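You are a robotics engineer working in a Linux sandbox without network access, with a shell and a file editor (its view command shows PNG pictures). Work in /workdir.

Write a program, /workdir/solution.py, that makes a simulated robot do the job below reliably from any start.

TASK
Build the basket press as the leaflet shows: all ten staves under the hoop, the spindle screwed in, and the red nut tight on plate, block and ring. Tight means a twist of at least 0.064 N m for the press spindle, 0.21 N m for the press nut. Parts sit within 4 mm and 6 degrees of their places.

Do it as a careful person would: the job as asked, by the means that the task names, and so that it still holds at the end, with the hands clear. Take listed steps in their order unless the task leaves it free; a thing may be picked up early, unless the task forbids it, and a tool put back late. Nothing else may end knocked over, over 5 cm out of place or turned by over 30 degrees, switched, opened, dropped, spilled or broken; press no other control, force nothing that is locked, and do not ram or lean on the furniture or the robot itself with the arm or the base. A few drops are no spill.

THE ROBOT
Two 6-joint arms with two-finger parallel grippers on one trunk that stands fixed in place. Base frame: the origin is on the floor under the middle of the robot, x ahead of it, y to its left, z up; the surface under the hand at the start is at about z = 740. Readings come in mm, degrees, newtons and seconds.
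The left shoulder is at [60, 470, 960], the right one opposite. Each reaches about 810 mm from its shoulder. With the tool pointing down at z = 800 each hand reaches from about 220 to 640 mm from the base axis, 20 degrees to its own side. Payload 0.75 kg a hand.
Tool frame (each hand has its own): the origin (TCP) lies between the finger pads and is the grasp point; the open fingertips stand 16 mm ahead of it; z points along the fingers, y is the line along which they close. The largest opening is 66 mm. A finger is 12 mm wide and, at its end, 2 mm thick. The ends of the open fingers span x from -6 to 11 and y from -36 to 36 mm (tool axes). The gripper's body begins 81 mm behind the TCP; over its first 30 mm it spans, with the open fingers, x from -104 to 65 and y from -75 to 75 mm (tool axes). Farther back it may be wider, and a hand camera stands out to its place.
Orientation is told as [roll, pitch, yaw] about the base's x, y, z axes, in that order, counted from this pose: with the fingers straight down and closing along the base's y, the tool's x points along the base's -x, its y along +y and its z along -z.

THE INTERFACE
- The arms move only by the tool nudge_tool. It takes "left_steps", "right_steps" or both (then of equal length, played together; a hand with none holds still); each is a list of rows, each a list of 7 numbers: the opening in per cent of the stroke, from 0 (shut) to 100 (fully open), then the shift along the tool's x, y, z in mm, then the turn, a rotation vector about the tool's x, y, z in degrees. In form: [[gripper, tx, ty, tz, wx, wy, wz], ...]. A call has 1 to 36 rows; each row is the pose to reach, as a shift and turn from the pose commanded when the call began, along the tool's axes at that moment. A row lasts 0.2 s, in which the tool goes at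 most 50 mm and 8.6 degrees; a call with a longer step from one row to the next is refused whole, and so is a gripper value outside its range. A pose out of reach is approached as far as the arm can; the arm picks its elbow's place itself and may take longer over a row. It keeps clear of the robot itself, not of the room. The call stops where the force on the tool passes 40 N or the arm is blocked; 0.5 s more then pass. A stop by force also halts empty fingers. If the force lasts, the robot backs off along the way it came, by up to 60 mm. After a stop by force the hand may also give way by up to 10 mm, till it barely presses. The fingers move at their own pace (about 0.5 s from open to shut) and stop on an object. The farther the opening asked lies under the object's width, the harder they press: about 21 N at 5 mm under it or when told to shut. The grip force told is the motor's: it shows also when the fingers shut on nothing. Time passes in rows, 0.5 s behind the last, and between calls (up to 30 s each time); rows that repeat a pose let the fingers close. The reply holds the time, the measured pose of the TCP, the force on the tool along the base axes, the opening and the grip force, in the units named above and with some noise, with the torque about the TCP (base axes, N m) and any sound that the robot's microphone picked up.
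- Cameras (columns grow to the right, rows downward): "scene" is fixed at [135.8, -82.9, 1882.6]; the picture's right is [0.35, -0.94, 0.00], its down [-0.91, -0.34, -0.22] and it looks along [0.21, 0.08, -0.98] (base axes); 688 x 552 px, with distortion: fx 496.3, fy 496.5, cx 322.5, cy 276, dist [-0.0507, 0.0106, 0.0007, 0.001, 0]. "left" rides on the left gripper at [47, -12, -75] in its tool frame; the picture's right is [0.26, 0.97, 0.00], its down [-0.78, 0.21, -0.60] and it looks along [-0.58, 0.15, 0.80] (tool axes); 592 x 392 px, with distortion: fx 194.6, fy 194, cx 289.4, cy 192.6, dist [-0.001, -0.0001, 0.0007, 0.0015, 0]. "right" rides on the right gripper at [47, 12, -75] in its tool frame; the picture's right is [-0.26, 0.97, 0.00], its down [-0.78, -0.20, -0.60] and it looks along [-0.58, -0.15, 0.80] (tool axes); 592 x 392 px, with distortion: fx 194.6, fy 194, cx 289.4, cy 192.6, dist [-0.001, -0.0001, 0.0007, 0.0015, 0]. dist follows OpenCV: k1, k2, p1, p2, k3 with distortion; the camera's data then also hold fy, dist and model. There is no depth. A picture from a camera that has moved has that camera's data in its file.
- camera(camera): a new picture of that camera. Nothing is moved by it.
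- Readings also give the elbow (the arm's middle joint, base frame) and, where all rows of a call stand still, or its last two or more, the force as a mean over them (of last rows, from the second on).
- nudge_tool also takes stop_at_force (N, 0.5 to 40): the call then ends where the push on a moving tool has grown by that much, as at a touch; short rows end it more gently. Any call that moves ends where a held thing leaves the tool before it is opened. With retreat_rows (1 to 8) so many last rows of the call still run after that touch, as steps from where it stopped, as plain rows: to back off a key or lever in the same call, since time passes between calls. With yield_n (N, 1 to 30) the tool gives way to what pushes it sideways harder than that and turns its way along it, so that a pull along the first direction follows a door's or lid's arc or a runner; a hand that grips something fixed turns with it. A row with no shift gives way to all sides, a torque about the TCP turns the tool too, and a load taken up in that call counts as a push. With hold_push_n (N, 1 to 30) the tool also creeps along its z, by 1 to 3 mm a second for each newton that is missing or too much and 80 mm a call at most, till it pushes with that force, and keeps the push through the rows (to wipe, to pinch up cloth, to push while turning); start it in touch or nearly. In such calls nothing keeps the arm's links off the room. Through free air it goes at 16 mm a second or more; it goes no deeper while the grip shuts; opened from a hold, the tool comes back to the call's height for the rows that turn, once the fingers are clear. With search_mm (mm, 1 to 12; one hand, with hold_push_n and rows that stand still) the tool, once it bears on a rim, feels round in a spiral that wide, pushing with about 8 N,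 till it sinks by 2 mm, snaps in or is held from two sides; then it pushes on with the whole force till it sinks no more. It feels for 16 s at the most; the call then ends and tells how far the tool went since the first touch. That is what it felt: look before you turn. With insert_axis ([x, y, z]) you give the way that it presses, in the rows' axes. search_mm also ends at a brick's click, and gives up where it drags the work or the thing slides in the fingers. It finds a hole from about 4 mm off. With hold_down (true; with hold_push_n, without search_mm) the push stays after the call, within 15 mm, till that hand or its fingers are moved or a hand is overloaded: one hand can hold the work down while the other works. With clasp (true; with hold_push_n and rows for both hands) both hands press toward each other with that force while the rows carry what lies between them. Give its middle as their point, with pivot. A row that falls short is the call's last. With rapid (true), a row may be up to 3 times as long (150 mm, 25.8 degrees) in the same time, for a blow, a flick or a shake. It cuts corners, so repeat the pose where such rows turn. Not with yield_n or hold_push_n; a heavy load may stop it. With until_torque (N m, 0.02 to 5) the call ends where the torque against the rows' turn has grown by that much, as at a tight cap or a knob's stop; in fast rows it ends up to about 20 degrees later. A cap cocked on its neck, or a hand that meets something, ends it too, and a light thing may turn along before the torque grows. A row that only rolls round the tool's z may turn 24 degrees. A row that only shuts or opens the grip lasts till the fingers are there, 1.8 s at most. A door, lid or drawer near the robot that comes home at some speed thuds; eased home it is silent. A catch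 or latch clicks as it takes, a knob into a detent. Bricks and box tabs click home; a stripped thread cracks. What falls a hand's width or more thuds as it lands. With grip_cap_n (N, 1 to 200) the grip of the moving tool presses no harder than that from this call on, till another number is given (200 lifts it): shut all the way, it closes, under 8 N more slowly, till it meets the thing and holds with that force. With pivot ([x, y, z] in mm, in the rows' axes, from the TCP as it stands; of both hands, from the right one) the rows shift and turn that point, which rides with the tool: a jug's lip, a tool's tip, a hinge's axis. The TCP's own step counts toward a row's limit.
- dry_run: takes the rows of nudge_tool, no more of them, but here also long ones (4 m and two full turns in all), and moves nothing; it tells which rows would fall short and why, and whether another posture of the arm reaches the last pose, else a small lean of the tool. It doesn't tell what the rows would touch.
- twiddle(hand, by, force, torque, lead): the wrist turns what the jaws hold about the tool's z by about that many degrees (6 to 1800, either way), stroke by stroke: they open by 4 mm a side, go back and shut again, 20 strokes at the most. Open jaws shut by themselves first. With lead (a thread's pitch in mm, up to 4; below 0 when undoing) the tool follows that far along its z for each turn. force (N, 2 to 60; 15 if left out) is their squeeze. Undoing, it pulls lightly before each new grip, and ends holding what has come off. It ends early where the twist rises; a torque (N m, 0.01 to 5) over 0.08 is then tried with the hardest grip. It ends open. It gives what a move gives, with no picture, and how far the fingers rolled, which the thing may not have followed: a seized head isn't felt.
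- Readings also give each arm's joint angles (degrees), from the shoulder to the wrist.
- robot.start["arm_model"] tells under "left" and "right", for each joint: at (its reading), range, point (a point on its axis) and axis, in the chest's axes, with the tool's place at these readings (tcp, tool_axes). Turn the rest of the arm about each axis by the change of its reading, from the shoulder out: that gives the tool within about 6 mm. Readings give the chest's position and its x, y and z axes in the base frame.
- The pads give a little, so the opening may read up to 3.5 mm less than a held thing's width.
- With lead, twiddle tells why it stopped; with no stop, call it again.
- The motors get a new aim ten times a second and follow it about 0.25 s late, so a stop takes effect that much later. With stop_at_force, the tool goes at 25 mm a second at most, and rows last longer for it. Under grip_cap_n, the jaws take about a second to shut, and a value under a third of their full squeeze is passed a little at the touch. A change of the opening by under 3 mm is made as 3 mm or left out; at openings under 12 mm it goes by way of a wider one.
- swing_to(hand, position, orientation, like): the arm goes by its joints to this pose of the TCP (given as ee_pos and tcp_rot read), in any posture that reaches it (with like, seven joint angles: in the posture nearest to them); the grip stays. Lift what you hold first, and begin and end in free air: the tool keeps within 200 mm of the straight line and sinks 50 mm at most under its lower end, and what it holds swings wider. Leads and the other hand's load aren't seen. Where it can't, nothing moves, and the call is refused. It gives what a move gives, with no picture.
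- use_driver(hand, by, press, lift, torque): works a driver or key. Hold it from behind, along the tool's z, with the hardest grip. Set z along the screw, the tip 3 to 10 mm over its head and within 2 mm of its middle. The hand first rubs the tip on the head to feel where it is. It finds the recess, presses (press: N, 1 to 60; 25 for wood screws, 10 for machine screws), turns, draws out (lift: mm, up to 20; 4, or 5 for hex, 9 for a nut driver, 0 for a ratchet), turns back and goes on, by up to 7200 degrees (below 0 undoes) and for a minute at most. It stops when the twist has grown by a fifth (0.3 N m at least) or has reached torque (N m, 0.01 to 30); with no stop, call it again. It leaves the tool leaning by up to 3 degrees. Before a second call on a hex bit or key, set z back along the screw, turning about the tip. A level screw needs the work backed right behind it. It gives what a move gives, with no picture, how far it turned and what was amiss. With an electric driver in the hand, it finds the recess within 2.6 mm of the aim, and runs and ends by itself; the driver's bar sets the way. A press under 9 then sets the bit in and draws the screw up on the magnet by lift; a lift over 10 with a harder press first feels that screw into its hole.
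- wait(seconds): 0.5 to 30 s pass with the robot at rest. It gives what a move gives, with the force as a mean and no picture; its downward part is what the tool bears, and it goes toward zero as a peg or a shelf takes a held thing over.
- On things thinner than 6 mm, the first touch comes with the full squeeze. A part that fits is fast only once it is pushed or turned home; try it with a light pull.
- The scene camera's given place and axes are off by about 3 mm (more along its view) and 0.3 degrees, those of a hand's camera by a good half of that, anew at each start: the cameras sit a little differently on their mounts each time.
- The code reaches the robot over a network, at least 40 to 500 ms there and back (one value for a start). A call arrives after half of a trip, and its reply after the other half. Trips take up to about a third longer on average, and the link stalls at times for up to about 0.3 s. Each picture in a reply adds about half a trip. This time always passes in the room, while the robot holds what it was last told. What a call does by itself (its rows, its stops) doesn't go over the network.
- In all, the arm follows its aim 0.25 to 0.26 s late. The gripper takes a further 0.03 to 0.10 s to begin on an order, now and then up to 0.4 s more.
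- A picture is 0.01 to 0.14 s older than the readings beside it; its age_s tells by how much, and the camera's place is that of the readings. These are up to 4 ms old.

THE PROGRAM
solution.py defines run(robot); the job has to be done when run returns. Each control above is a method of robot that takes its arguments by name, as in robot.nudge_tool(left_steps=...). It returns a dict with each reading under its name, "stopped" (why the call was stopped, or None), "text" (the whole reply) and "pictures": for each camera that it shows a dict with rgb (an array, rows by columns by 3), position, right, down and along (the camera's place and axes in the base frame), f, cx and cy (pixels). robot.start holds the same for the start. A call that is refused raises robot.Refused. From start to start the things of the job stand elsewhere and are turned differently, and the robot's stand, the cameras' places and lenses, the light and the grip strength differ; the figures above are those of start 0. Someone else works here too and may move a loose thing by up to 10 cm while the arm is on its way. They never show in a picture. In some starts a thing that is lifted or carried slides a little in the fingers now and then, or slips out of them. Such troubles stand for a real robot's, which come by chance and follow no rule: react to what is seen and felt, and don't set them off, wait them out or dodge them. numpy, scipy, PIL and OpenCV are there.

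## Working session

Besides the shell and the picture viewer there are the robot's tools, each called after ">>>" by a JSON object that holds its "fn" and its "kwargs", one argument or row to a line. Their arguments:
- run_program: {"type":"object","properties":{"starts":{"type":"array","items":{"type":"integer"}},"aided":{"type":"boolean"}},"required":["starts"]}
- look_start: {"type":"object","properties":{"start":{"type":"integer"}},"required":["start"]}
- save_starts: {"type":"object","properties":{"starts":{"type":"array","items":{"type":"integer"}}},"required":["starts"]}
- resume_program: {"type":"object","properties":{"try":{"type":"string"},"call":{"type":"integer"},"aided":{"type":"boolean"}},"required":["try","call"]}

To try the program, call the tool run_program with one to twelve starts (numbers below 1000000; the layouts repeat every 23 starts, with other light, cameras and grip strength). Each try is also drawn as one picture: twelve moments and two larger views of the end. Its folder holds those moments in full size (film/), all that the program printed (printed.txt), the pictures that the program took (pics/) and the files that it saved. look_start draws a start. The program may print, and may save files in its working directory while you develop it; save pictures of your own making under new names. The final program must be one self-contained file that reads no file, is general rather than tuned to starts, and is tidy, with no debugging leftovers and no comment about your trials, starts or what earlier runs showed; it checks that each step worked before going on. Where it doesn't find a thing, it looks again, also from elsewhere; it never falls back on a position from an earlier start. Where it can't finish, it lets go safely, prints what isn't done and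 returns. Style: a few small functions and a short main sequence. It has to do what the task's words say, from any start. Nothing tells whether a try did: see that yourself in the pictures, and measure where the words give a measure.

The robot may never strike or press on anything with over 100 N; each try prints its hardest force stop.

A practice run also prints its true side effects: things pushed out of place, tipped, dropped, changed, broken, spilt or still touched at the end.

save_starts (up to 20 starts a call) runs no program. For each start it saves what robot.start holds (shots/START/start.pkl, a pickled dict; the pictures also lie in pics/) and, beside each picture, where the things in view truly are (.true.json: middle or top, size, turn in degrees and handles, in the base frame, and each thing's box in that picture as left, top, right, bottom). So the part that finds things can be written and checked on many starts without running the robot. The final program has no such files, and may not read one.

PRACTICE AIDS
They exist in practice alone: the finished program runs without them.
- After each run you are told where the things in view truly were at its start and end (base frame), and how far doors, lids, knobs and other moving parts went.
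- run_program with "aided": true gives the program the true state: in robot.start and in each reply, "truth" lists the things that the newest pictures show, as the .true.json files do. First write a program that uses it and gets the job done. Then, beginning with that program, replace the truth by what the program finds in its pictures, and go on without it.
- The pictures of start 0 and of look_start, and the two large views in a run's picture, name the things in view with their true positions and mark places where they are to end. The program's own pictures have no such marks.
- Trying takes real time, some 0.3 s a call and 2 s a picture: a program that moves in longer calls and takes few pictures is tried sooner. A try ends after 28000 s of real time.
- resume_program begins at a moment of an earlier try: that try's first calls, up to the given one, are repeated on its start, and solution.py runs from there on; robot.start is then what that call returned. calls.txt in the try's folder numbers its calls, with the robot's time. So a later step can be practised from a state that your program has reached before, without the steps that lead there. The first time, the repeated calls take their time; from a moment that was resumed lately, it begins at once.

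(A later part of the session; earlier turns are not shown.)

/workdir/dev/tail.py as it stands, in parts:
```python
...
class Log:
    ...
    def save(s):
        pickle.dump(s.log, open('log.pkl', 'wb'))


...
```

```bash
cd /workdir && cat src/g_install.py src/g_recover.py src/i_main.py; ls runs/057_start121/pics | tail -22; cat runs/057_start121/calls.txt | sed -n 570,578p | cut -c1-200
```

```text
# ---------------------------------------------------------------- getting a part to its seat

class Ghost(namedtuple('Ghost', 'kind depth T')):
    """A part as it would stand somewhere."""

    def pose(self):
        return self.T


Work = namedtuple('Work', 'thing seat')


def pocket(cell, k):
    return Seat(cell.the('base'), POCKETS[k], evenly(2), 18, (0, 5, 9))


def table_spots(cell, kind):
    spots = [flat(x, y, TABLE) for y in (0, 70, -70, 140, -140, 250, -250) for x in (360, 300, 420)]
    return [Seat(None, T, evenly(24), 0, (1,)) for T in spots
            if all(t.body.distance(tf(inv(t.pose()) @ T, BODIES[kind].cloud), 30) > 25 for t in cell.standing())]


def stopovers(cell, kind):
    """Free places where a part can stand for a while."""
    if kind == 'spindle':
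        return [Seat(cell.the('holder'), flat(0, 0, 6), evenly(24), 34, (0, 8))]
    if kind == 'stave':
        seats = [Seat(cell.the('rack'), S, evenly(2), 18, (0, 5, 9)) for S in SLOTS]
        seats += [pocket(cell, k) for k in range(5 if len(cell.fitted) < 5 else 10)]
        staves = [t for t in cell.standing() if t.kind == kind]
        return [seat for seat in seats if not any(
            seat.under(t) or t.body.distance(tf(inv(t.pose()) @ seat.pose(), t.body.cloud), 2) <= 1 for t in staves)]
    return table_spots(cell, kind)


def on_its_head(thing):
    return thing.kind in OVERTURNED_GRIPS and thing.pose()[2, 2] < -.9


def usable_grips(cell, things, arms):
    """The grips worth trying on these things; those that have just failed cost more."""
    kind = things[0].kind
    grips = OVERTURNED_GRIPS[kind] if on_its_head(things[0]) else GRIPS[kind]
    if not all(thing.upright() for thing in things):
        grips = [g for g in grips + FALLEN_GRIPS.get(kind, []) if choose(cell, things, None, [g], arms).arm]
    return [g._replace(cost=g.cost + 6 * sum(g.tool is failed.tool for failed in cell.failed_grips)) for g in grips]


def spindle_move(cell, spindle, grips, seat, plan):
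    """Passes the spindle to the other hand if that one is better placed, or stands a fallen one up in its holder."""
    ideal, holder = choose(cell, [], seat, GRIPS['spindle'], cell.arms), stopovers(cell, 'spindle')[0]
    if ideal.cost < plan.cost - (2.5 if spindle.upright() and ideal.arm is not plan.arm else 10):
        low = PASSING_GRIPS if spindle.upright() else [grip for grip in grips if grip.tool[2, 3] < 75]
        if (first := choose(cell, [spindle], OFFER, low, [cell.other(ideal.arm)])).cost < max(plan.cost - 10, 8):
            return first, OFFER
        if not spindle.upright() and (first := choose(cell, [spindle], holder, grips, cell.arms)).cost < plan.cost - 10:
            return first, holder
    return plan, seat


def next_move(cell, things, seat):
    """A plan for one of the things, and where it ends: on the seat or, if that is too awkward, half way."""
    kind, arms = things[0].kind, [arm for arm in cell.arms if not arm.held]
    grips = usable_grips(cell, things, arms)
    if on_its_head(things[0]):
        return min(((choose(cell, things, end, grips, arms), end) for end in SIDEWAYS), key=lambda move: move[0].cost)
    plan, end = choose(cell, things, seat, grips, arms), seat
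    if not grips or kind == 'spindle' and len(arms) < 2:
        return plan, end
    if kind == 'spindle':
        return spindle_move(cell, things[0], grips, seat, plan)
    least = plan.cost - 10
    if plan.cost > 12 and choose(cell, [], seat, GRIPS[kind], cell.arms).cost < least:
        for stop in islice(stopovers(cell, kind), 12):
            second = choose(cell, [Ghost(kind, stop.mouth, stop.pose())], seat, GRIPS[kind], cell.arms)
            first = choose(cell, things, stop, grips, arms) if second.cost < least else second
            if max(first.cost, second.cost) < least:
                plan, end, least = first, stop, max(first.cost, second.cost) - 2
    return plan, end


def first_move(cell, things, seat):
    """As next_move, but a fallen part that is hard to get at is first pushed into the open."""
    plan, end = next_move(cell, things, seat)
    for _ in range(3):
        if plan.cost < 30 or not any(shove(cell, thing, seat) for thing in things):
            break
        plan, end = next_move(cell, things, seat)
    return plan, end


def plan_move(cell, things, seat):
    """The next move toward the seat; a part that has gone astray comes first if it can be got at."""
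    astray = [t for t in things if t.parent in (None, cell.the('base'))]
    groups = (astray, 0), ([t for t in things if t not in astray], 25)
    moves = [(*first_move(cell, group, seat), wait) for group, wait in groups if group]
    moves = [move for move in moves if move[0].arm]
    if not moves:
        cell.work = Work((astray or things)[0], seat)
        raise Trouble(f'neither hand can bring the {things[0].kind} to its place')
    return min(moves, key=lambda move: move[0].cost + move[2])[:2]


def install(cell, kind, seat):
    """Brings a part of that kind onto the seat, unless one stands there."""
    things = [t for t in cell.every(kind) if t not in cell.fitted]
    for _ in range(5):
        for thing in (t for t in things if t.parent is seat.parent and seat.under(t)):
            cell.fitted.append(thing)
            cell.work, cell.failed_grips = None, []
            return
        plan, end = plan_move(cell, things, seat)
        say('plan', kind, describe(plan), 'to', 'seat' if end is seat else end.pose()[:3, 3], now(cell))  #dbg
        (thing, tool), arm = plan.take.choice, plan.arm
        things, cell.work, unsure = [thing], Work(thing, end), kind == 'spindle' or not thing.upright()
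        cell.failed_grips.append(plan.grip)
        pick(cell, arm, plan.grip, thing, tool)
        if isinstance(end, Offer):
            travel(cell, arm, arm.link.solve(plan.give.poses[0]))
        else:
            if unsure:
                show(cell, arm)
            place(cell, arm, end, plan.give.choice)
        cell.failed_grips.pop()
    raise Trouble(f'the {kind} is not in its place')
# ---------------------------------------------------------------- after a mishap

ON_HOOP = radians(24)             # the lean of a spindle that has toppled inside the basket
LYING, LEANING = (2.5, 2.5, .5, .3, .3, 2), (2, 2, 3, 2, 2, 8)      # how far off a first find of a fallen part may be
PROOF = {'stave': (.68, .55), 'spindle': (.6, .48)}       # shares of the edges that end a first and a second search


def lose(thing):
    if thing.lost_at is None:
        thing.lost_at = np.r_[thing.middle()[:2], TABLE + 40]
    thing.put(NOWHERE, ON_TABLE)


def let_go(cell, arm):
    """Opens the fingers a little and draws them out. Where a part that they held has got to is not known."""
    if arm.held:
        lose(arm.held)
    arm.held = None
    if arm.opening == 0:
        arm.grip(arm.width + 10)
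    leave(cell, arm)


def put_away(cell, arm):
    """Sets down what the hand holds in the easiest free place, else where it belongs, else by feel on the table."""
    thing, own = arm.held, [] if isinstance(cell.work.seat, Offer) else [cell.work.seat]

    def effort(seat):
        return best_end(cell, arm, seat).cost + 10 * (seat.parent is cell.the('base'))

    with suppress(Trouble):
        show(cell, arm)
    for seat in sorted(stopovers(cell, thing.kind), key=effort)[:2] + own:
        with suppress(Trouble):
            if arm.held and arm.width > EMPTY:
                place(cell, arm, seat)
    if arm.held and arm.width > EMPTY:
        tool = overturned(thing.kind) @ thing.grip.tool if thing.grip.tool[2, 2] > 0 else thing.grip.tool
        ends = [best_end(cell, arm, seat, tool) for seat in table_spots(cell, thing.kind)]
        if not any(end.poses for end in ends):
            raise Trouble(f'no room to put the {thing.kind} down')
        low, high = min(ends, key=lambda end: end.cost).poses
        approach(cell, arm, high, 12)
        descend(arm, (low @ thing.local())[:3, 3] - 12 * UP, TABLE + 20)


def free_hands(cell):
    for arm in sorted(cell.arms, key=lambda arm: arm.held is not None):
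        if arm.held and arm.width > EMPTY and (isinstance(cell.work.seat, Offer) or not cell.work.seat.under(arm.held)):
            put_away(cell, arm)
        let_go(cell, arm)


def resting_places(cell, thing, seat, views):
    """Where a lost part may be, as arguments of put: in a seat close by, or, if it is long, anyhow."""
    winged = thing.kind == 'nut'
    sigma = np.multiply(IN_SEAT[thing.kind], (1, 1, 5, 3, 1, 20 if winged else 1))
    for spot in [seat] + stopovers(cell, thing.kind):
        if spot.parent and norm((spot.pose()[:3, 3] - thing.lost_at)[:2]) < 60:
            for angle in radians(range(0, 180, 20 if winged else 180)):
                thing.depth = spot.mouth
                yield spot.local @ flat(0, 0, 0, angle), sigma, spot.parent
    floor = cell.the('base').pose() @ flat(0, 0, FLOOR - 3)
    if thing.kind == 'spindle' and norm((floor[:3, 3] - thing.lost_at)[:2]) < 60:
        for T in (floor @ flat(0, 0, 0, angle) @ pose(rot(1, ON_HOOP)) for angle in evenly(24)):
            yield T, (1.5, 4, 3, 4, 4, .1), None, T @ pose(p=(0, 0, 112))
    if thing.kind in FALLEN_GRIPS:
        thing.put(NOWHERE, ON_TABLE)
        for T in islice(toppled(cell, thing, views), 6):
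            yield T @ pose(p=-thing.body.middle), LYING, None, pose(p=T[:3, 3])
            if .1 < abs(T[2, 2]) < .98:
                yield T @ pose(p=-thing.body.middle), LEANING, None, T


def search(cell, thing, seat):
    """Looks for a lost part around the place where it was last, then around the likeliest. Returns the pictures."""
    views, target = [], thing.lost_at
    for needed in PROOF.get(thing.kind, [.55]):
        views += look_around(cell, target)
        share = guess(views, thing, resting_places(cell, thing, seat, views))
        say('  searched %.2f' % share, thing.parent and thing.parent.kind, thing.middle(), thing.pose()[2, :3], truth(cell, thing))  #dbg
        if share > needed:
            if thing.kind == 'spindle' and abs(thing.pose()[2, 2]) < .5:
                tell_ends(views, thing)
            thing.lost_at, thing.depth = None, thing.depth if thing.parent else 0
            return views
        target = thing.middle() if share > SEEN else target
        lose(thing)
    if thing.kind not in FALLEN_GRIPS:
        survey(cell, [thing])
        thing.lost_at, thing.depth = None, 0
    return views


def knocked_over(cell, thing, views):
    """The staves that a part has struck out of the rack as it fell."""
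    racked = [t for t in cell.every('stave') if t.parent is cell.the('rack') and thing.parent is None]
    return [t for t in racked if norm(t.middle() - thing.middle()) < 130 and fit_all(views, [t]) < SEEN - .1]


def tell_sides(cell, nut):
    """Of the two ways up that the nut may stand, takes that in which its wings cover most red in new pictures."""
    views = [view for view in look_around(cell, nut.middle()) if view.fit([nut], .3)]
    wings, other = nut.body.cloud[abs(nut.body.cloud[:, 0]) > 18], nut.pose() @ overturned('nut')

    def redness(T):
        colours = np.vstack([view.sample(view.project(tf(T, wings), view.last.eye)[None])[0] for view in views])
        return np.mean(colours[:, 0] > 1.4 * colours[:, 1])

    say('  red', views and (redness(nut.pose()), redness(other)), truth(cell, nut))  #dbg
    if views and redness(other) > redness(nut.pose()) + .03:
        nut.put(other, ON_TABLE)


def recover(cell):
    """Frees the hands, and makes sure where the part in work is and what it stands in."""
    free_hands(cell)
    if cell.work:
        thing, seat = cell.work
        if thing.lost_at is None:
            stand = thing.parent or thing
            views = inspect(cell, [thing, stand])
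            if stand.kind not in ('base', *FALLEN_GRIPS) and refit(views, cell.kit(stand), [stand]) < SEEN + .1:
                survey(cell, [stand])
            elif refit(views, [thing], [thing]) < SEEN + .1:
                lose(thing)
        if thing.lost_at is not None:
            for other in knocked_over(cell, thing, search(cell, thing, seat)):
                lose(other)
                search(cell, other, seat)
        if thing.kind == 'nut' and thing.parent is None:
            tell_sides(cell, thing)
        cell.work = None
# ---------------------------------------------------------------- the job

PATIENCE = 6                      # mishaps in a row after which a step is given up


def stave_order(cell, pockets):
    """The order that leaves most room for the last pockets, and leaves these to a hand that can fetch the staves."""
    staves = [t for t in cell.every('stave') if t not in cell.fitted]
    full = {k: t for k, t in product(pockets, staves) if pocket(cell, k).under(t)}
    loose = [t for t in staves if t not in full.values()]
    far = {arm: bool(loose) and choose(cell, loose, None, usable_grips(cell, loose, [arm]), [arm]).cost > 20
           for arm in cell.arms}
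    order, left, bare = [], list(pockets), copy(cell)
    bare.things = [t for t in cell.things if t not in full.values()]

    def cost_as_last(k):
        bare.fences = cell.fences + [(BODIES['stave'], pocket(cell, j).pose()) for j in left if j != k]
        return 15 * (k in full) + min(choose(bare, [], pocket(cell, k), GRIPS['stave'], [arm]).cost
                                      + far[arm] * (12 if order else 40) for arm in cell.arms)

    while left:
        order.insert(0, min(left, key=cost_as_last))
        left.remove(order[0])
    return order


def set_staves(cell, pockets):
    """Fills these pockets. After a mishap, staves may be moved from one of them to another to make room."""
    del cell.fitted[pockets[0]:]
    for k in stave_order(cell, pockets):
        say('POCKET', k, mark(cell))  #dbg
        install(cell, 'stave', pocket(cell, k))


def hoop_seat(cell):
    return Seat(cell.the('base'), flat(0, 0, FLOOR + 85, radians(-72)), evenly(10), 15, (2, 5, 8))


def centre_hoop(cell, limit):
    """The staves have play in their pockets; shifts the hoop to the middle if they lean."""
    hoop, seat = cell.the('hoop'), hoop_seat(cell)

    def unsettle():
        for thing in cell.fitted:
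            thing.loosen(1)

    for _ in range(4):
        if norm(hoop.local()[:2, 3]) < limit:
            return
        _, arm, grip, take, _ = choose(cell, [hoop], None, GRIPS['hoop'], cell.arms)
        if arm is None:
            break
        reach_for(cell, arm, *take.choice, grip.spread)
        eyes = [arm] + post(cell, cell.other(arm), [hoop], [arm.q])
        close_on(arm, grip, 'hoop')
        for _ in range(4):
            unsettle()
            sight(cell, eyes, seat.parent)
            miss = (seat.pose() - hoop.pose())[:3, 3] * (1, 1, 0)
            say('  centring', miss, arm.force, truth(cell, hoop))  #dbg
            if norm(miss) < 1:
                break
            arm.settle(np.zeros(3), arm.link.pose()[:3, 3] + .8 * miss)
        arm.grip(grip.spread)
        leave(cell, arm)
        unsettle()
        confirm(cell, hoop, seat, 0, eyes)
    if norm(hoop.local()[:2, 3]) > 4:
        print('The hoop may sit too far off the middle.')


def look_over(cell):
    """Looks at the finished press, and puts the hoop right if it has shifted."""
    base = cell.the('base')
    for thing in cell.fitted:
        thing.loosen(.5)
    if refit(inspect(cell, [cell.the('hoop'), base]), cell.kit(base), [arm.link for arm in cell.arms]) < SEEN - .1:
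        raise Trouble('the press does not look as it should')
    say('  hoop', cell.the('hoop').local()[:3, 3], truth(cell, cell.the('hoop')))  #dbg
    centre_hoop(cell, 3)


STEPS = {
    'finding the parts': find_parts,
    'the first five staves': lambda cell: set_staves(cell, range(5)),
    'the other five staves': lambda cell: set_staves(cell, range(5, 10)),
    'the hoop': lambda cell: install(cell, 'hoop', hoop_seat(cell)),
    'centring the hoop': lambda cell: centre_hoop(cell, 2.4),
    'starting the spindle': lambda cell: install(cell, 'spindle', axle_seat(cell, -1, 3.5, (0,), 30)),
    'screwing the spindle in': lambda cell: screw_spindle(cell, cell.the('spindle')),
    'the plate': lambda cell: install(cell, 'plate', axle_seat(cell, 0, 136, (3, 12, 20, 28, 36))),
    'the block': lambda cell: install(cell, 'block', axle_seat(cell, 88, 48, (3, 10, 18))),
    'the ring': lambda cell: install(cell, 'ring', axle_seat(cell, 110, 26, (3, 8))),
    'starting the nut': lambda cell: install(cell, 'nut', axle_seat(cell, 132.5, 3.5, (0,), 23)),
    'tightening the nut': lambda cell: screw_nut(cell, cell.the('nut')),
    'the last look': look_over,
}


def attempt(cell, step):
    """Does a step, going on with it after a mishap for as long as that gets anywhere. Returns whether it is done."""
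    mishaps = []
    while mishaps.count(len(cell.fitted)) < PATIENCE:
        try:
            if not cell.__dict__.pop('mended', True): recover(cell)  #dbg
            if mishaps:
                recover(cell)
            STEPS[step](cell)
            return True
        except Trouble as trouble:
            print(f'Trouble with {step}: {trouble}.')
            say('TROUBLE', trouble, mark(cell))  #dbg
            mishaps.append(len(cell.fitted))
    return False


def stand_down(cell):
    """Sets down what is still held and takes the hands away."""
    with suppress(Trouble):
        free_hands(cell)
    for arm in cell.arms:
        with suppress(Trouble):
            park(cell, arm)


def run(robot):
    cell, undone = Cell(robot), list(STEPS)
    cell, undone = resumed(cell, undone)  #dbg
    say('STEP', undone[0], mark(cell, undone))  #dbg
    while undone and attempt(cell, undone[0]):
        undone.pop(0)
        say('STEP', undone[:1], mark(cell, undone))  #dbg
    stand_down(cell)
    print('Not done: ' + ', '.join(undone) if undone else 'The press is built.')
626_scene.json
626_scene.png
628_right.json
628_right.png
630_right.json
630_right.png
632_right.json
632_right.png
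635_left.json
635_left.png
638_left.json
638_left.png
640_left.json
640_left.png
645_left.json
645_left.png
650_left.json
650_left.png
656_left.json
656_left.png
661_left.json
661_left.png
570 1036.8 s nudge_tool
571 1038.1 s nudge_tool
572 1038.2 s camera
573 1047.1 s nudge_tool
574 1053.1 s nudge_tool
575 1054.1 s nudge_tool
576 1055.5 s nudge_tool
577 1056.9 s nudge_tool
578 1064.8 s nudge_tool
```

```bash
cd /workdir && python3 - <<'E'
from PIL import Image
import glob
P='runs/057_start121/pics/'
fs=['628_right','630_right','632_right','635_left','638_left','640_left']
ims=[Image.open(P+f+'.png').convert('RGB') for f in fs]
W=Image.new('RGB',(592*3,392*2))
for i,im in enumerate(ims): W.paste(im,(592*(i%3),392*(i//3)))
W.save('view/a.png')
E
cat src/f_survey.py
```

```text
# ---------------------------------------------------------------- finding things

MESH = 2.                         # mm per cell of the maps
BENCH = (130, 898), (-700, 596)
YAWS = {'base': range(-18, 18, 6), 'leaflet': range(-8, 9, 2), 'rack': range(0, 180, 3), 'nut': range(0, 180, 8),
        'holder': range(0, 90, 10)}
STATIONS = [[(350, 360, -5, -8), (450, 360, 22, -8), (450, 100, 22, -8), (350, 100, -5, -8)],     # x, y, tilt, azimuth
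            [(300, 230, -15, -8), (540, 420, 45, 0), (540, 220, 45, -8), (480, 40, 38, -25)]]
PROPPED = (6, 6, 6, 8, 8, 4)      # how far off a first find may be if the thing rests on another
UNSEEN = Body(box((200, 900), (-700, 900), (TABLE, 915))), np.eye(4)
NEXT_DOOR = 440.                  # how far to the left of the base the next workplace begins
NEXT_WORKPLACE = Body(box((150, 900), (NEXT_DOOR, 1200), (TABLE, 860)), box((150, 900), (700, 1200), (TABLE, 960)))


def plan_edges(parts):
    """The level edges that show from above, by height: places and doubled directions, as complex numbers."""
    eye, out = np.array([0, 0, 1e5]), {}
    solids = [(solid, T) for body, T in parts for solid in body.solids]
    lines = [tf(T, line) for solid, T in solids for line in solid.edges(tf(inv(T), eye))]
    for a, b in (pair for line in lines for pair in pairwise(line) if abs(pair[0][2] - pair[1][2]) < .1):
        n = int(norm(b - a) / MESH) + 1
        points = a + (np.arange(n)[:, None] + .5) / n * (b - a)
        hidden = np.any([solid.hides(tf(inv(T), eye), tf(inv(T), points), -.6) for solid, T in solids], axis=0)
        for x, y, z in points[~hidden]:
            out.setdefault(round(z / 4) * 4, []).append((x + 1j * y, norm(b - a) / n * np.exp(2j * heading(b - a))))
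    return {z: np.array(edges).T for z, edges in out.items()}


def edge_map(view, X, Y, z):
    """The picture's edges laid onto the plane at that height, as doubled directions."""
    uv = view.project(np.dstack([X, Y, np.full_like(X, TABLE + z)]), view.eye())
    return edge_field(view.sample(uv)) * view.inside(uv)


def match_map(edges, spectra, yaw, slack):
    """How well the edges, turned by yaw, match all pictures at each place, give or take slack."""
    total, stencils, size = sum(abs(d).sum() for _, d in edges.values()), {}, 2 * int(slack / MESH) + 1
    for z, (places, directions) in edges.items():
        stencil, at = np.zeros_like(spectra[0][z]), np.round(places * np.exp(1j * yaw) / MESH)
        np.add.at(stencil, (at.real.astype(int), at.imag.astype(int)), directions * np.exp(2j * yaw) / total)
        stencils[z] = fft2(stencil).conj()
    matches = (ifft2(sum(spectrum[z] * stencils[z] for z in edges)).real.clip(0) for spectrum in spectra)
    return cv2.blur(sum(cv2.dilate(m, np.ones((size, size))) ** 2 for m in matches), (size // 2 | 1,) * 2)


def candidates(cell, thing, views, slack):
    """Places on the table where the thing may stand, the likeliest first."""
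    kit = cell.kit(thing)
    edges = plan_edges([(thing.body, np.eye(4))] + [(t.body, t.local()) for t in kit[1:]])
    X, Y = np.meshgrid(*[np.arange(*span, MESH) for span in BENCH], indexing='ij')
    spectra = [{z: fft2(edge_map(view, X, Y, z)) for z in edges} for view in views]
    score, turned = np.zeros_like(X), np.zeros_like(X)
    for yaw in radians(YAWS.get(thing.kind, [0])):
        match = match_map(edges, spectra, yaw, slack)
        turned[match > score], score = yaw, np.maximum(score, match)
    score[Y > cell.the('base').pose()[1, 3] + NEXT_DOOR] = 0
    ground = np.c_[X.ravel(), Y.ravel(), np.full(X.size, TABLE + 3)]
    for other in (t for t in cell.things if t not in kit and t.parent is None):
        points = tf(inv(other.pose()), ground)
        score[np.min([s.distance(points) for s in other.body.solids], axis=0).reshape(X.shape) < 8] = 0
    while score.max() > 0:
        best = np.unravel_index(score.argmax(), score.shape)
        yield flat(X[best], Y[best], TABLE, turned[best])
        score[np.hypot(X - X[best], Y - Y[best]) < 25] = 0


def rests(cell, thing, spot, slack):
    """How a thing may rest at that spot, as arguments of put. After a fall it may be propped up or on its head."""
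    sigma = (slack * .7, 25 if thing.kind == 'leaflet' else slack * .7, .2, .1, .1, 4)
    yield spot, sigma
    if cell.work and cell.work.thing is thing:
        sides = [spot, spot @ overturned('hoop')] if thing.kind == 'hoop' else [spot]
        yield from ((T, sigma) for T in sides[1:])
        yield from ((shifted(T, 6 * UP), PROPPED) for T in sides)


def find(cell, thing, views):
    """Looks for a thing that stands on the table. Returns whether it is there."""
    belief, slack, trials = cell.belief, 24 if thing.kind == 'base' else 8, []
    x, P, spots = belief.x, belief.P, islice(candidates(cell, thing, views, slack), 4)
    for place in (place for spot in spots for place in rests(cell, thing, spot, slack)):
        belief.x, belief.P = x, P
        thing.put(*place)
        trials.append((fit_all(views, cell.kit(thing), .55) - .08 * (place[1] is PROPPED), place, belief.x, belief.P))
        if trials[-1][0] > .8:
            break
    say('  find', thing.kind, [(round(float(t[0]), 2), t[1][0][:2, 3].tolist()) for t in trials])  #dbg
    for share, place, *state in sorted(trials, key=lambda trial: -trial[0])[:2]:
        thing.put(*place)
        belief.x, belief.P = state
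        if thing.kind == 'leaflet' and share > .3:      # an obstacle only: its shape is too rough to learn from
            T, belief.x, belief.P = thing.pose(), x, P
            thing.put(T, ON_TABLE)
            return True
        if share > .55 or share > .3 and refit(inspect(cell, cell.kit(thing)), cell.kit(thing), [thing]) > SEEN:
            return True
    belief.x, belief.P = x, P
    thing.put(NOWHERE, ON_TABLE)
    return False


def scan(cell, stations):
    """Pictures of the table: one from above with the arms out of the way, and one from each hand at each station."""
    for arm in sorted(cell.arms, key=lambda arm: -abs(arm.link.pose()[1, 3])):
        park(cell, arm)
    views = [cell.view()]
    for arm in (arm for arm in cell.arms if not arm.held):
        side = np.sign(SHOULDER[arm.side][1])
        for x, y, tilt, azimuth in stations:
            q = arm.link.solve(pose(leaning(side * radians(azimuth), radians(tilt)), (x, side * y, 985)))
            if q is not None:
                travel(cell, arm, q)
                views.append(cell.view(arm))
        park(cell, arm)
    return views


def look_around(cell, target):
    """Pictures of a place from directions that lie far apart, never twice the same."""
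    for arm in cell.arms:
        park(cell, arm)
    views, target = [cell.view()], target + cell.rng.normal(size=3) * 10
    for arm, count in zip(sorted(cell.arms, key=lambda arm: -norm(target - SHOULDER[arm.side])), (4, 7)):
        def novelty(q):
            ray = unit(tf(arm.link.pose(q), arm.mount[:3, 3]) - target)
            apart = min(norm(ray - unit(view.eye()[:3, 3] - target)) for view in views)
            return apart + ray[2] / 2 + cell.rng.random() / 10

        postures = list(viewpoints(Space(cell, arm), target, (260, 340)))
        while postures and len(views) < count:
            postures.sort(key=novelty)
            with suppress(Trouble):
                travel(cell, arm, postures.pop())
                views.append(cell.view(arm))
                refit(views[-1:], cell.landmarks(), [arm.link])
        park(cell, arm)
    return views


def survey(cell, things):
    """Finds these things, wherever they stand. Till then the arms keep above all that may be on the table."""
    views = []
    cell.fences.append(UNSEEN)
    try:
        for stations in STATIONS:
            views += scan(cell, stations)
            things = [thing for thing in things if not find(cell, thing, views)]
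            if not things:
                return
    finally:
        cell.fences.pop()
    raise Trouble('not found: ' + ', '.join(thing.kind for thing in things))


def calibrate(cell, arm):
    """Looks at the base from those postures in which the hand's place is least sure."""
    postures = list(viewpoints(Space(cell, arm), cell.the('base').pose()[:3, 3], [330], (0, 60, -60, 120, -120)))
    for _ in range(4):
        say('  doubt', np.percentile([arm.link.doubt(q) for q in postures], [0, 50, 100]), len(postures))  #dbg
        postures.sort(key=lambda q: arm.link.doubt(q) * cell.rng.uniform(.95, 1))
        travel(cell, arm, postures.pop())
        before = arm.link.pose()  #dbg
        refit([cell.view(arm)], cell.landmarks(), [arm.link])
        say('  calibrated', np.degrees(arm.q), err(arm.link.pose(), before))  #dbg
    park(cell, arm)


def find_parts(cell):
    survey(cell, [thing for thing in cell.things if thing.parent is None])
    base = cell.the('base')
    cell.fences = [(NEXT_WORKPLACE, flat(0, base.pose()[1, 3], 0)), (leaflet_body(900), cell.the('leaflet').pose())]
    for arm in cell.arms:
        calibrate(cell, arm)
```

View /workdir/view/a.png

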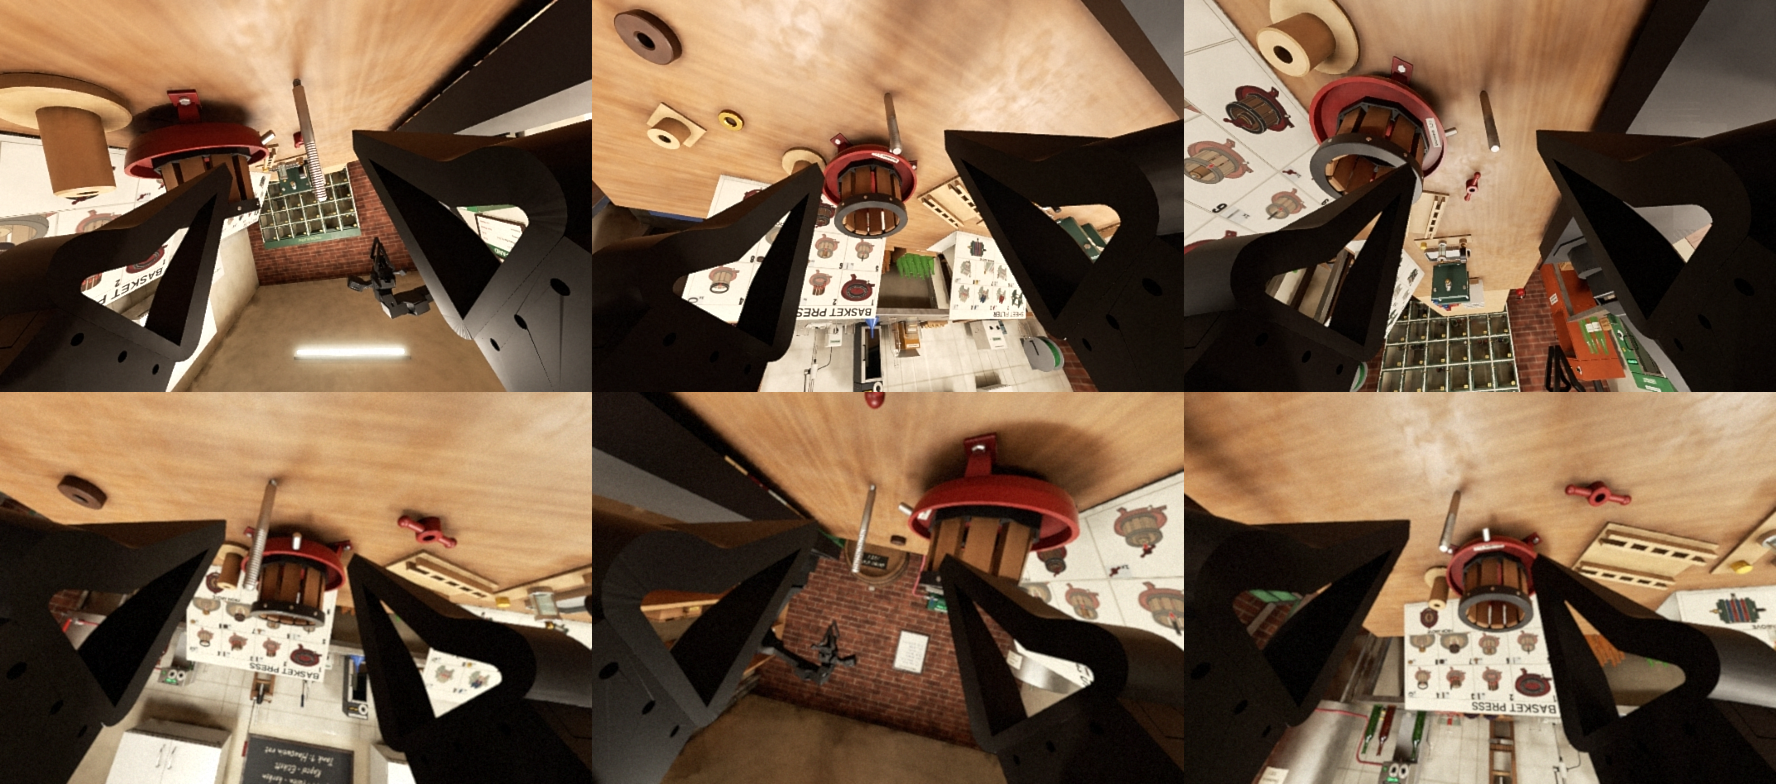

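```bash
cd /workdir && cp -r src /tmp/src_bak_13 && cat dev/ed.py && cat dev/tail.py | head -170
```

```text
import re
def sub(f,a,b):
    p='/workdir/src/'+f;s=open(p).read();assert s.count(a)==1,(f,a,s.count(a));open(p,'w').write(s.replace(a,b))
def cut(f,start,end,new):
    p='/workdir/src/'+f;s=open(p).read();i=s.index(start);j=s.index(end,i) if end else len(s);open(p,'w').write(s[:i]+new+s[j:])


# ================================================================ development only
import pickle, sys, types, time, os, traceback
np.set_printoptions(suppress=True, linewidth=200, precision=1)
RESUME = None
OUT, LOG = [], []


def say(*a):
    if not OUT:
        OUT.append(open('o.txt', 'w'))
    print('%4d' % LOG[0].n if LOG else '', *a, file=OUT[0], flush=True)


def err(A, B):
    E = inv(B) @ A
    return np.r_[E[:3, 3], np.degrees(rotvec(E[:3, :3]))]


def now(cell):
    return 't=%.0f cpu=%.0f' % (cell.robot.time, time.process_time())


def truth(cell, thing):
    name = dict(ring='thrust', holder='spindle', rack='stave holder', stave='oak').get(thing.kind, thing.kind)
    c = tf(thing.pose(), thing.body.middle)
    found = [t for t in cell.robot.truth if name in t['name']]
    if not found:
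        return ''
    t = min(found, key=lambda t: norm(t['centre'] - c))
    return 'TRUE %s yaw %.0f tilt %s (mine %s)' % (np.array(t['centre']), t['yaw'], t['tilt'], c - t['centre'])


def describe(p):
    if p.arm is None:
        return 'NONE'
    R = p.grip.tool
    text = '%s%.0f/w%.0f/t%.0f/z%.0f' % (p.arm.side[0].upper(), p.cost, p.grip.width, np.degrees(np.arctan2(-R[2, 0], -R[2, 2])), R[2, 3])
    return text + ('/d%d' % p.give.choice[1] if p.give and p.give.choice else '')


def register():
    module = sys.modules['prog'] = types.ModuleType('prog')
    for k, v in list(globals().items()):
        if isinstance(v, type) and v.__module__.split('.')[0] not in ('scipy', 'numpy', 'itertools', 'functools', 'collections', 'contextlib'):
            v.__module__ = 'prog'
            setattr(module, k, v)


def mark(cell, undone=None):
    if undone is not None:
        cell.undone = undone
    robot, cell.robot = cell.robot, None
    register()
    pickle.dump(cell, open('ck%04d.pkl' % robot.n, 'wb'))
    cell.robot = robot
    robot.save()
    return now(cell)


def resumed(cell, undone):
    if RESUME:
        register()
        robot, cell = cell.robot, pickle.load(open('/workdir/runs/%s/ck%04d.pkl' % RESUME, 'rb'))
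        cell.robot, robot.n, undone = robot, RESUME[1], cell.undone
        for thing in cell.things:
            thing.body = BODIES[thing.kind]
        for arm in cell.arms:
            if arm.held and not getattr(arm.held, 'grip', None):
                arm.held.grip = cell.failed_grips[-1]
        cell.mended = not cell.work
    return cell, undone


class Log:
    def __init__(s, robot):
        s.robot, s.start, s.Refused, s.n, s.time, s.truth = robot, dict(robot.start), robot.Refused, 0, 0, []
        if RESUME:
            s.start = pickle.load(open('/workdir/runs/%s/start.pkl' % RESUME[0], 'rb'))
        pickle.dump(s.start, open('start.pkl', 'wb'))
        s.log = []

    def __getattr__(s, name):
        def call(**k):
            try:
                r = getattr(s.robot, name)(**k)
            except s.robot.Refused as e:
                s.log.append((s.n, name, k, {'refused': str(e)}))
                say('REFUSED', name, e)
                raise
            s.n += 1
            s.time, s.truth = r.get('time', s.time), r.get('truth') or s.truth
            for cam, p in r.get('pictures', {}).items():
                p['tag'] = (cam, s.n)
            s.log.append((s.n, name, k, {**r, 'pictures': {c: {**p, 'rgb': None} for c, p in r.get('pictures', {}).items()}}))
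            odd = [l for l in r.get('text', '').split('\n') if l and not l.startswith(('left', 'right', 'time', 'chest', 'taken', 'stops so far'))]
            if odd or r.get('stopped'):
                say('  REPLY', name, r.get('stopped'), [l for l in odd if l != r.get('stopped')])
            return r
        return call

    def save(s):
        pickle.dump(s.log, open('log.pkl', 'wb'))


job = run


def run(robot):
    LOG[:] = [Log(robot)]
    try:
        job(LOG[0])
    except Exception:
        say(traceback.format_exc())
        raise
    finally:
        say('END t=%.0f cpu=%.0f' % (LOG[0].time, time.process_time()))
        LOG[0].save()
```

```bash
cd /workdir && cat src/c_vision.py
```

```text
# ---------------------------------------------------------------- what is known, and how well

NOWHERE = flat(5000, 0, TABLE)
SEEN = .45                        # the share of a thing's edges that proves it to be there

# How far things may be off: mm along x, y, z, and degrees about them.
ON_TABLE, IN_HAND = (2.5, 2.5, .1, .05, .05, 2), (1.2, .3, 1.2, .5, 1.5, .5)
IN_SEAT = defaultdict(lambda: (.4, .4, .1, .2, .2, .3), stave=(.3, .3, .1, .8, .3, .4), hoop=(2, 2, .1, .2, .2, .3))


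def adjoint(T):
    """Turns a small motion given in the frame T into one about the base's origin."""
    R = T[:3, :3]
    return np.block([[R, np.cross(T[:3, 3], R.T).T], [np.zeros((3, 3)), R]])


class Belief:
    """Mean and covariance of all the small errors."""

    def __init__(self):
        self.x, self.P = np.zeros(0), np.zeros((0, 0))

    def add(self, size):
        self.x, self.P = np.pad(self.x, (0, size)), np.pad(self.P, (0, size))
        return np.arange(len(self.x) - size, len(self.x))

    def fade(self, index, sigma, keep=0.):
        """Keeps only that share of what was known of these errors."""
        factor = np.ones(len(self.x))
        factor[index] = keep
        self.x, self.P = self.x * factor, self.P * np.outer(factor, factor)
        self.loosen(index, np.sqrt(1 - keep ** 2) * sigma)

    def loosen(self, index, sigma):
        self.P = self.P.copy()
        self.P[index, index] += np.square(sigma)


class Frame:
    """A pose that is known up to a small error, alone or riding on a parent."""

    def __init__(self, belief):
        self.belief, self.index = belief, belief.add(6)
        self.parent = self.pivot = self.rest = None

    def put(self, T, sigma, parent=None, pivot=None):
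        """Sets the pose within the parent; sigma (mm, degrees) counts in the frame pivot."""
        self.parent, self.pivot = parent, T if pivot is None else pivot
        self.rest = inv(self.pivot) @ T
        self.belief.fade(self.index, np.r_[sigma[:3], radians(sigma[3:])])

    def local(self):
        return self.pivot @ twist(self.belief.x[self.index]) @ self.rest

    def pose(self):
        return self.parent.pose() @ self.local() if self.parent else self.local()

    def motion(self):
        """How this frame moves with each error."""
        M = self.parent.motion() if self.parent else np.zeros((6, len(self.belief.x)))
        M[:, self.index] += adjoint(self.pose() @ inv(self.rest))
        return M


class Thing(Frame):
    """Something on the table, in a hand, or standing by its depth in a parent thing."""

    def __init__(self, belief, kind):
        super().__init__(belief)
        self.kind, self.body, self.depth = kind, BODIES[kind], 0.
        self.grip = self.lost_at = None

    def middle(self):
        return tf(self.pose(), self.body.middle)

    def upright(self):
        return abs(self.pose()[2, 2]) > .98

    def loosen(self, scale):
        """Allows for its having moved a little in the ways that its support lets it."""
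        sigma = IN_HAND if isinstance(self.parent, Linkage) else IN_SEAT[self.kind] if self.parent else ON_TABLE
        self.belief.loosen(self.index, scale * np.r_[sigma[:3], radians(sigma[3:])])


class Linkage:
    """Where a hand truly is: joints have offsets, bend under load and have play."""
    SIGMA = radians([.4, .5, .6, 1.2, 2, 1.5, .2, .3, 8, 8, 25, .4, .4, .4])
    STRAY = np.r_[.5, .5, .5, radians([.25, .25, .3])]

    def __init__(self, belief, side, q):
        self.belief, self.side, self.q = belief, side, q
        self.index, self.stray = belief.add(14), belief.add(6)
        belief.fade(self.index, self.SIGMA)
        belief.fade(self.stray, self.STRAY)

    def note(self, q):
        self.belief.fade(self.stray, self.STRAY, np.exp(-norm(q - self.q) / .8))
        self.q = q

    def loosen(self, scale):
        """Allows for the hand having moved within the wrist's play."""
        self.belief.loosen(self.stray, scale * self.STRAY)

    def doubt(self, q):
        """How unsure the hand's place is at these readings."""
        A = (jacobian(self.side, q) * np.c_[[1, 1, 1, 100, 100, 100]]) @ self.basis(q)
        return np.trace(A @ self.belief.P[np.ix_(self.index, self.index)] @ A.T) ** .5

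    def basis(self, q):
        load = gravity_load(self.side, q)
        return np.c_[np.eye(6), np.diag(load)[:, 1:], np.diag(np.tanh(load / [1, 1, 1, .01, .01, .004]))[:, 3:]]

    def pose(self, q=None):
        q, x = self.q if q is None else q, self.belief.x
        wrist = pose(p=(0, 0, -HAND_LENGTH))
        return fk(self.side, q + self.basis(q) @ x[self.index]) @ wrist @ twist(x[self.stray]) @ inv(wrist)

    def motion(self):
        M = np.zeros((6, len(self.belief.x)))
        M[:, self.index] = jacobian(self.side, self.q, np.zeros(3)) @ self.basis(self.q)
        M[:, self.stray] = adjoint(self.pose() @ pose(p=(0, 0, -HAND_LENGTH)))
        return M

    def solve(self, T):
        """The joint readings at which the tool truly stands at T, or None."""
        q = ik(self.side, T @ inv(self.pose()) @ fk(self.side, self.q))
        q = ik(self.side, T) if q is None else q
        for _ in range(2):
            if q is not None:
                q = ik(self.side, T @ inv(self.pose(q)) @ fk(self.side, q))
        return q if q is not None and (q > JOINT_LOW).all() and (q < JOINT_HIGH).all() else None

    def nearest(self, T):
        """As solve, but at the edge of the reach it lets the tool lean a little."""
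        def miss(q):
            off = inv(T) @ self.pose(q)
            return np.r_[off[:3, 3], 30 * rotvec(off[:3, :3])]

        if (q := self.solve(T)) is not None:
            return q
        fit = least_squares(miss, self.q.clip(JOINT_LOW, JOINT_HIGH), bounds=(JOINT_LOW, JOINT_HIGH))
        return fit.x if norm(fit.fun) < 3 else None


# ---------------------------------------------------------------- pictures

def camera_pose(picture):
    axes = np.array([picture['right'], picture['down'], picture['along']]).T
    return pose(Rotation.from_matrix(axes).as_matrix(), picture['position'])


def normals(pieces):
    across = (pieces[:, 2] - pieces[:, 0])[:, ::-1] * [1, -1]
    return across / norm(across, axis=1, keepdims=True)


Fit = namedtuple('Fit', 'share count surprise uv normal offset found owner eye')


class View:
    """One picture, with the frame of its camera, the things about, and each arm's joints and opening."""

    def __init__(self, picture, camera, things, stances):
        self.picture, self.camera, self.things, self.stances = picture, camera, things, stances
        self.last, self.tag = None, picture.get('tag', ('s', 0))  #dbg
        self.image = cv2.GaussianBlur(picture['rgb'].astype(np.float32), (0, 0), .6)

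    def eye(self):
        link = self.camera.parent
        return link.pose(self.stances[link][0]) @ self.camera.local() if link else self.camera.pose()

    def occluders(self):
        found = [(thing.body, thing.pose(), thing) for thing in self.things]
        for link, (q, opening) in self.stances.items():
            bodies = arm_bodies(link.side, q, opening, link.pose(q))
            found += [(body, T, link) for body, T in bodies[:1 if link is self.camera.parent else None]]
        return found

    def project(self, points, C):
        p, local = self.picture, tf(inv(C), points)
        x, y = (np.where(local[..., 2] > 1, local[..., i] / np.maximum(local[..., 2], 1), 9) for i in (0, 1))
        k1, k2, p1, p2, _ = p['dist']
        r = np.minimum(x * x + y * y, 4)
        radial = 1 + k1 * r + k2 * r * r
        return np.stack([p['f'] * (x * radial + 2 * p1 * x * y + p2 * (r + 2 * x * x)) + p['cx'],
                         p['fy'] * (y * radial + p1 * (r + 2 * y * y) + 2 * p2 * x * y) + p['cy']], -1)

    def rays(self, uv):
        """The directions, in the camera's frame, in which these pixels look."""
        p = self.picture
        lens = np.array([[p['f'], 0, p['cx']], [0, p['fy'], p['cy']], [0, 0, 1]])
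        return np.c_[cv2.undistortPoints(uv[:, None], lens, np.array(p['dist']))[:, 0], np.ones(len(uv))]

    def inside(self, uv, margin=3):
        return ((uv > margin) & (uv < np.array(self.image.shape[1::-1]) - 1 - margin)).all(-1)

    def sample(self, uv):
        maps = uv.reshape(len(uv), -1, 2).astype(np.float32)
        colours = cv2.remap(self.image, maps, None, cv2.INTER_CUBIC, borderMode=cv2.BORDER_REPLICATE)
        return colours.reshape(*uv.shape[:-1], -1)

    def pieces(self, body, T, C, length=7):
        """Short pieces of the edges that the body doesn't hide itself: three points each, in its frame."""
        eye, out = tf(inv(T), C[:3, 3]), [np.zeros((0, 3, 3))]
        for line in (line for solid in body.solids for line in solid.edges(eye)):
            line = np.linspace(*line, 13) if len(line) == 2 else line
            uv = self.project(tf(T, line), C)
            shown = self.inside(uv, -60)
            run = np.cumsum([0, *norm(np.diff(uv, axis=0), axis=1) * (shown[1:] & shown[:-1])])
            if run[-1] > 2:
                n = int(np.clip(run[-1] / length + .5, 1, 60))
                at = (np.arange(n)[:, None] + .5) / n * run[-1] + np.array([-.28, 0, .28]) * min(run[-1] / n, 10)
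                out.append(np.stack([np.interp(at, run, line[:, i]) for i in range(3)], -1))
        out = np.vstack(out)
        return out[~np.any([s.hides(eye, out[:, 1], -.6) for s in body.solids], axis=0)]

    def in_sight(self, points, C, screens):
        eye, seen = C[:3, 3], self.inside(self.project(points, C))
        for body, T, owner in screens:
            ray, to = points - eye, tf(T, body.middle) - eye
            along = (ray @ to / (ray * ray).sum(1)).clip(0, 1)
            near = seen & (norm(along[:, None] * ray - to, axis=1) < body.radius + 2)
            if near.any():
                pad = .8 if isinstance(owner, Linkage) else -.3
                hidden = [s.hides(tf(inv(T), eye), tf(inv(T), points[near]), pad) for s in body.solids]
                seen[near] = ~np.any(hidden, axis=0)
        return seen

    def visible(self, thing, C, screens):
        """The middles and the pixels of the thing's pieces that nothing hides."""
        T = thing.pose()
        points = tf(T, self.pieces(thing.body, T, C))
        uv = self.project(points, C)
        length = norm(uv[:, 2] - uv[:, 0], axis=1)
        keep = self.in_sight(points[:, 1], C, [s for s in screens if s[2] is not thing]) & (length < 10)
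        return points[keep, 1], uv[keep]

    def edgelets(self, things):
        """Pixels, normals, sensitivity to every error, scale (px per mm) and owner of the visible pieces."""
        C, moved, screens, out = self.camera.pose(), self.camera.motion(), self.occluders(), []
        for k, thing in enumerate(things):
            middle, uv = self.visible(thing, C, screens)
            normal = normals(uv)
            pull = ((self.project(middle[:, None] + .01 * np.eye(3), C) - uv[:, 1:2]) * normal[:, None]).sum(2) / .01
            H = np.c_[pull, np.cross(middle, pull)] @ (thing.motion() - moved)
            out.append((uv, normal, H, norm(pull, axis=1), np.full(len(uv), k)))
        return [np.concatenate(column) for column in zip(*out)]

    def contrast(self, uv, normal, reach):
        """Offsets across each piece, and the colour step there as a multiple of the least that counts."""
        s = np.arange(-reach - .5, reach + .6, .5)
        colour = self.sample(uv[:, :, None] + s[:, None] * normal[:, None, None]).mean(1)
        return s[1:-1], norm(colour[:, 2:] - colour[:, :-2], axis=2) / (3 + .025 * colour[:, 1:-1].mean(2))

    def search(self, uv, normal, A, rng):
        """The errors, in units of sigma, under which the most pieces fall on edges."""
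        power, V = np.linalg.eigh(A.T @ A / len(A))
        wide = power > max([.06, *power[-9:-8]])
        if not wide.any():
            return np.zeros(A.shape[1])
        B, V = A @ V[:, wide], V[:, wide].T
        reach = int(np.clip(3.5 * np.percentile(norm(B, axis=1), 90), 3, 40))
        step = self.contrast(uv, normal, reach)[1]
        step = step / (step + 2.5)
        step = (step - cv2.blur(step, (17, 1))).astype(np.float32)
        rows, pixel = np.arange(len(A)), 1 / np.sqrt(power[wide])
        swarm = np.r_[np.zeros((1, len(V))), rng.normal(size=(2500, len(V))) * 1.3]
        for blur, kept in ((1.2, 60), (1, 30), (.7, 15), (.4, 8), (.2, 1)):
            at = np.rint(2 * (swarm @ B.T + reach)).astype(int).clip(0, 4 * reach)
            score = cv2.GaussianBlur(step, (11, 1), 2 * blur)[rows, at].sum(1) - .2 * (swarm ** 2).sum(1)
            best = swarm[np.argsort(-score)[:kept]]
            jitter = np.minimum(pixel * 1.2 * blur, .5)
            swarm = np.r_[best, best[rng.integers(kept, size=700)] + rng.normal(size=(700, len(V))) * jitter]
        return best[0] @ V

    def peaks(self, uv, normal):
        """For each piece the offset and strength of the nearest edge."""
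        s, step = self.contrast(uv, normal, 3)
        before, here, after = step[:, :-2], step[:, 1:-1], step[:, 2:]
        merit = np.where((here >= before) & (here > after), np.sqrt(here) * np.exp(-s[1:-1] ** 2 / 3), 0)
        rows, i = np.arange(len(uv)), merit.argmax(1)
        a, b, c = before[rows, i], here[rows, i], after[rows, i]
        return s[i + 1] + (.25 * (c - a) / np.maximum(2 * b - a - c, 1e-6)).clip(-.3, .3), b * (merit[rows, i] > 0)

    def fit(self, things, least=.5, commit=True):
        """Fits the things' edges. Returns the share of them found, and learns from them if that is enough."""
        link = self.camera.parent
        if link is None:
            return self.adjust(things, least, commit)
        now = link.q
        link.note(self.stances[link][0])
        share = self.adjust(things, least, commit)
        link.note(now)
        return share

    def adjust(self, things, least, commit):
        belief = self.camera.belief
        self.last = None  #dbg
        start, rng = belief.x, np.random.default_rng(0)
        uv, normal, H, scale, owner = self.edgelets(things)
        if len(uv) < 6:
            return None
        used = np.flatnonzero(abs(H).max(0) > 1e-6)
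        values, vectors = np.linalg.eigh(belief.P[np.ix_(used, used)] * np.outer(*[abs(H[:, used]).max(0)] * 2))
        vectors, values = vectors[:, values > 1e-6], values[values > 1e-6]
        root = belief.P[:, used] @ (abs(H[:, used]).max(0)[:, None] * vectors / np.sqrt(values))
        z = self.search(uv, normal, H @ root, rng)
        for _ in range(3):
            belief.x = start + root @ z
            uv, normal, H, scale, owner = self.edgelets(things)
            if len(uv) < 6:
                belief.x = start
                return None
            offset, strength = self.peaks(uv, normal)
            A, left, spread = H @ root, offset, np.hypot(.3, .2 * scale)
            wanted, trust = offset + A @ z, strength ** 2 / (strength ** 2 + 3) / (1.5 * spread) ** 2
            for _ in range(4):
                weight = trust / (1 + (left / (1.5 * spread)) ** 2) ** 2
                information = np.eye(len(z)) + A.T @ (weight[:, None] * A)
                z = np.linalg.solve(information, A.T @ (weight * wanted))
                left = wanted - A @ z
        found = (strength > 1) & (abs(left) < 2 * spread)
        self.last = Fit(found.mean(), found.sum(), norm(z), uv[:, 1], normal, offset, found, owner, self.camera.pose())
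        belief.x = start
        if found.mean() >= least and commit:
            belief.x = start + root @ z
            belief.P = belief.P - root @ (np.eye(len(z)) - np.linalg.inv(information)) @ root.T
        return found.mean()


def fit_all(views, things, least=.5):
    """Fits the things in several pictures, the clearest first. Returns the share of their edges found."""
    if len(views) > 2:
        trials = [(view.last.count * share ** 3, view) for view in views if (share := view.fit(things, commit=False))]
        views = [view for _, view in sorted(trials, key=lambda trial: -trial[0])]
    found = [view.last.found for view in views if view.fit(things, least) is not None]
    return sum(map(sum, found)) / (sum(map(len, found)) + 5)


def refit(views, things, loose):
    """As fit_all, but takes the loose frames to have moved where that explains clearly more edges."""
    belief, best = things[0].belief, (-1,)
    x, P = belief.x, belief.P
    tried = []  #dbg
    for scale in (0, 2, 5) if loose else (0,):
        belief.x, belief.P = x, P
        for frame in loose:
            frame.loosen(scale)
        share = fit_all(views, things)
        tried.append('%.2f' % share)  #dbg
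        if share > best[0] + .08:
            best = share, belief.x, belief.P
            tried[-1] += '*'  #dbg
        if best[0] > (.55 if scale else .72):
            break
    share, belief.x, belief.P = best
    say('    fit', things[0].kind, len(things), *tried, *[v.last and '%s%d:%.2f/%d' % (v.tag[0][0], v.tag[1], v.last.share, len(v.last.found)) for v in views])  #dbg
    return share


def guess(views, thing, places, enough=.72):
    """Tries the thing at each place (the arguments of put) and leaves it at the first of those that fit best.

    Returns the share of its edges found there.
    """
    belief, best = thing.belief, (-1, (NOWHERE, ON_TABLE), thing.belief.x, thing.belief.P)
    x, P = best[2:]
    tried = []  #dbg
    for place in places:
        belief.x, belief.P = x, P
        thing.put(*place)
        share = fit_all(views, [thing])
        tried.append('%.2f' % share + '*' * int(share > best[0] + .05))  #dbg
        if share > best[0] + .05:
            best = share, place, belief.x, belief.P
        if share > enough:
            break
    thing.put(*best[1])
    belief.x, belief.P = best[2:]
    say('    guess', thing.kind, *tried)  #dbg
    return best[0]
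```

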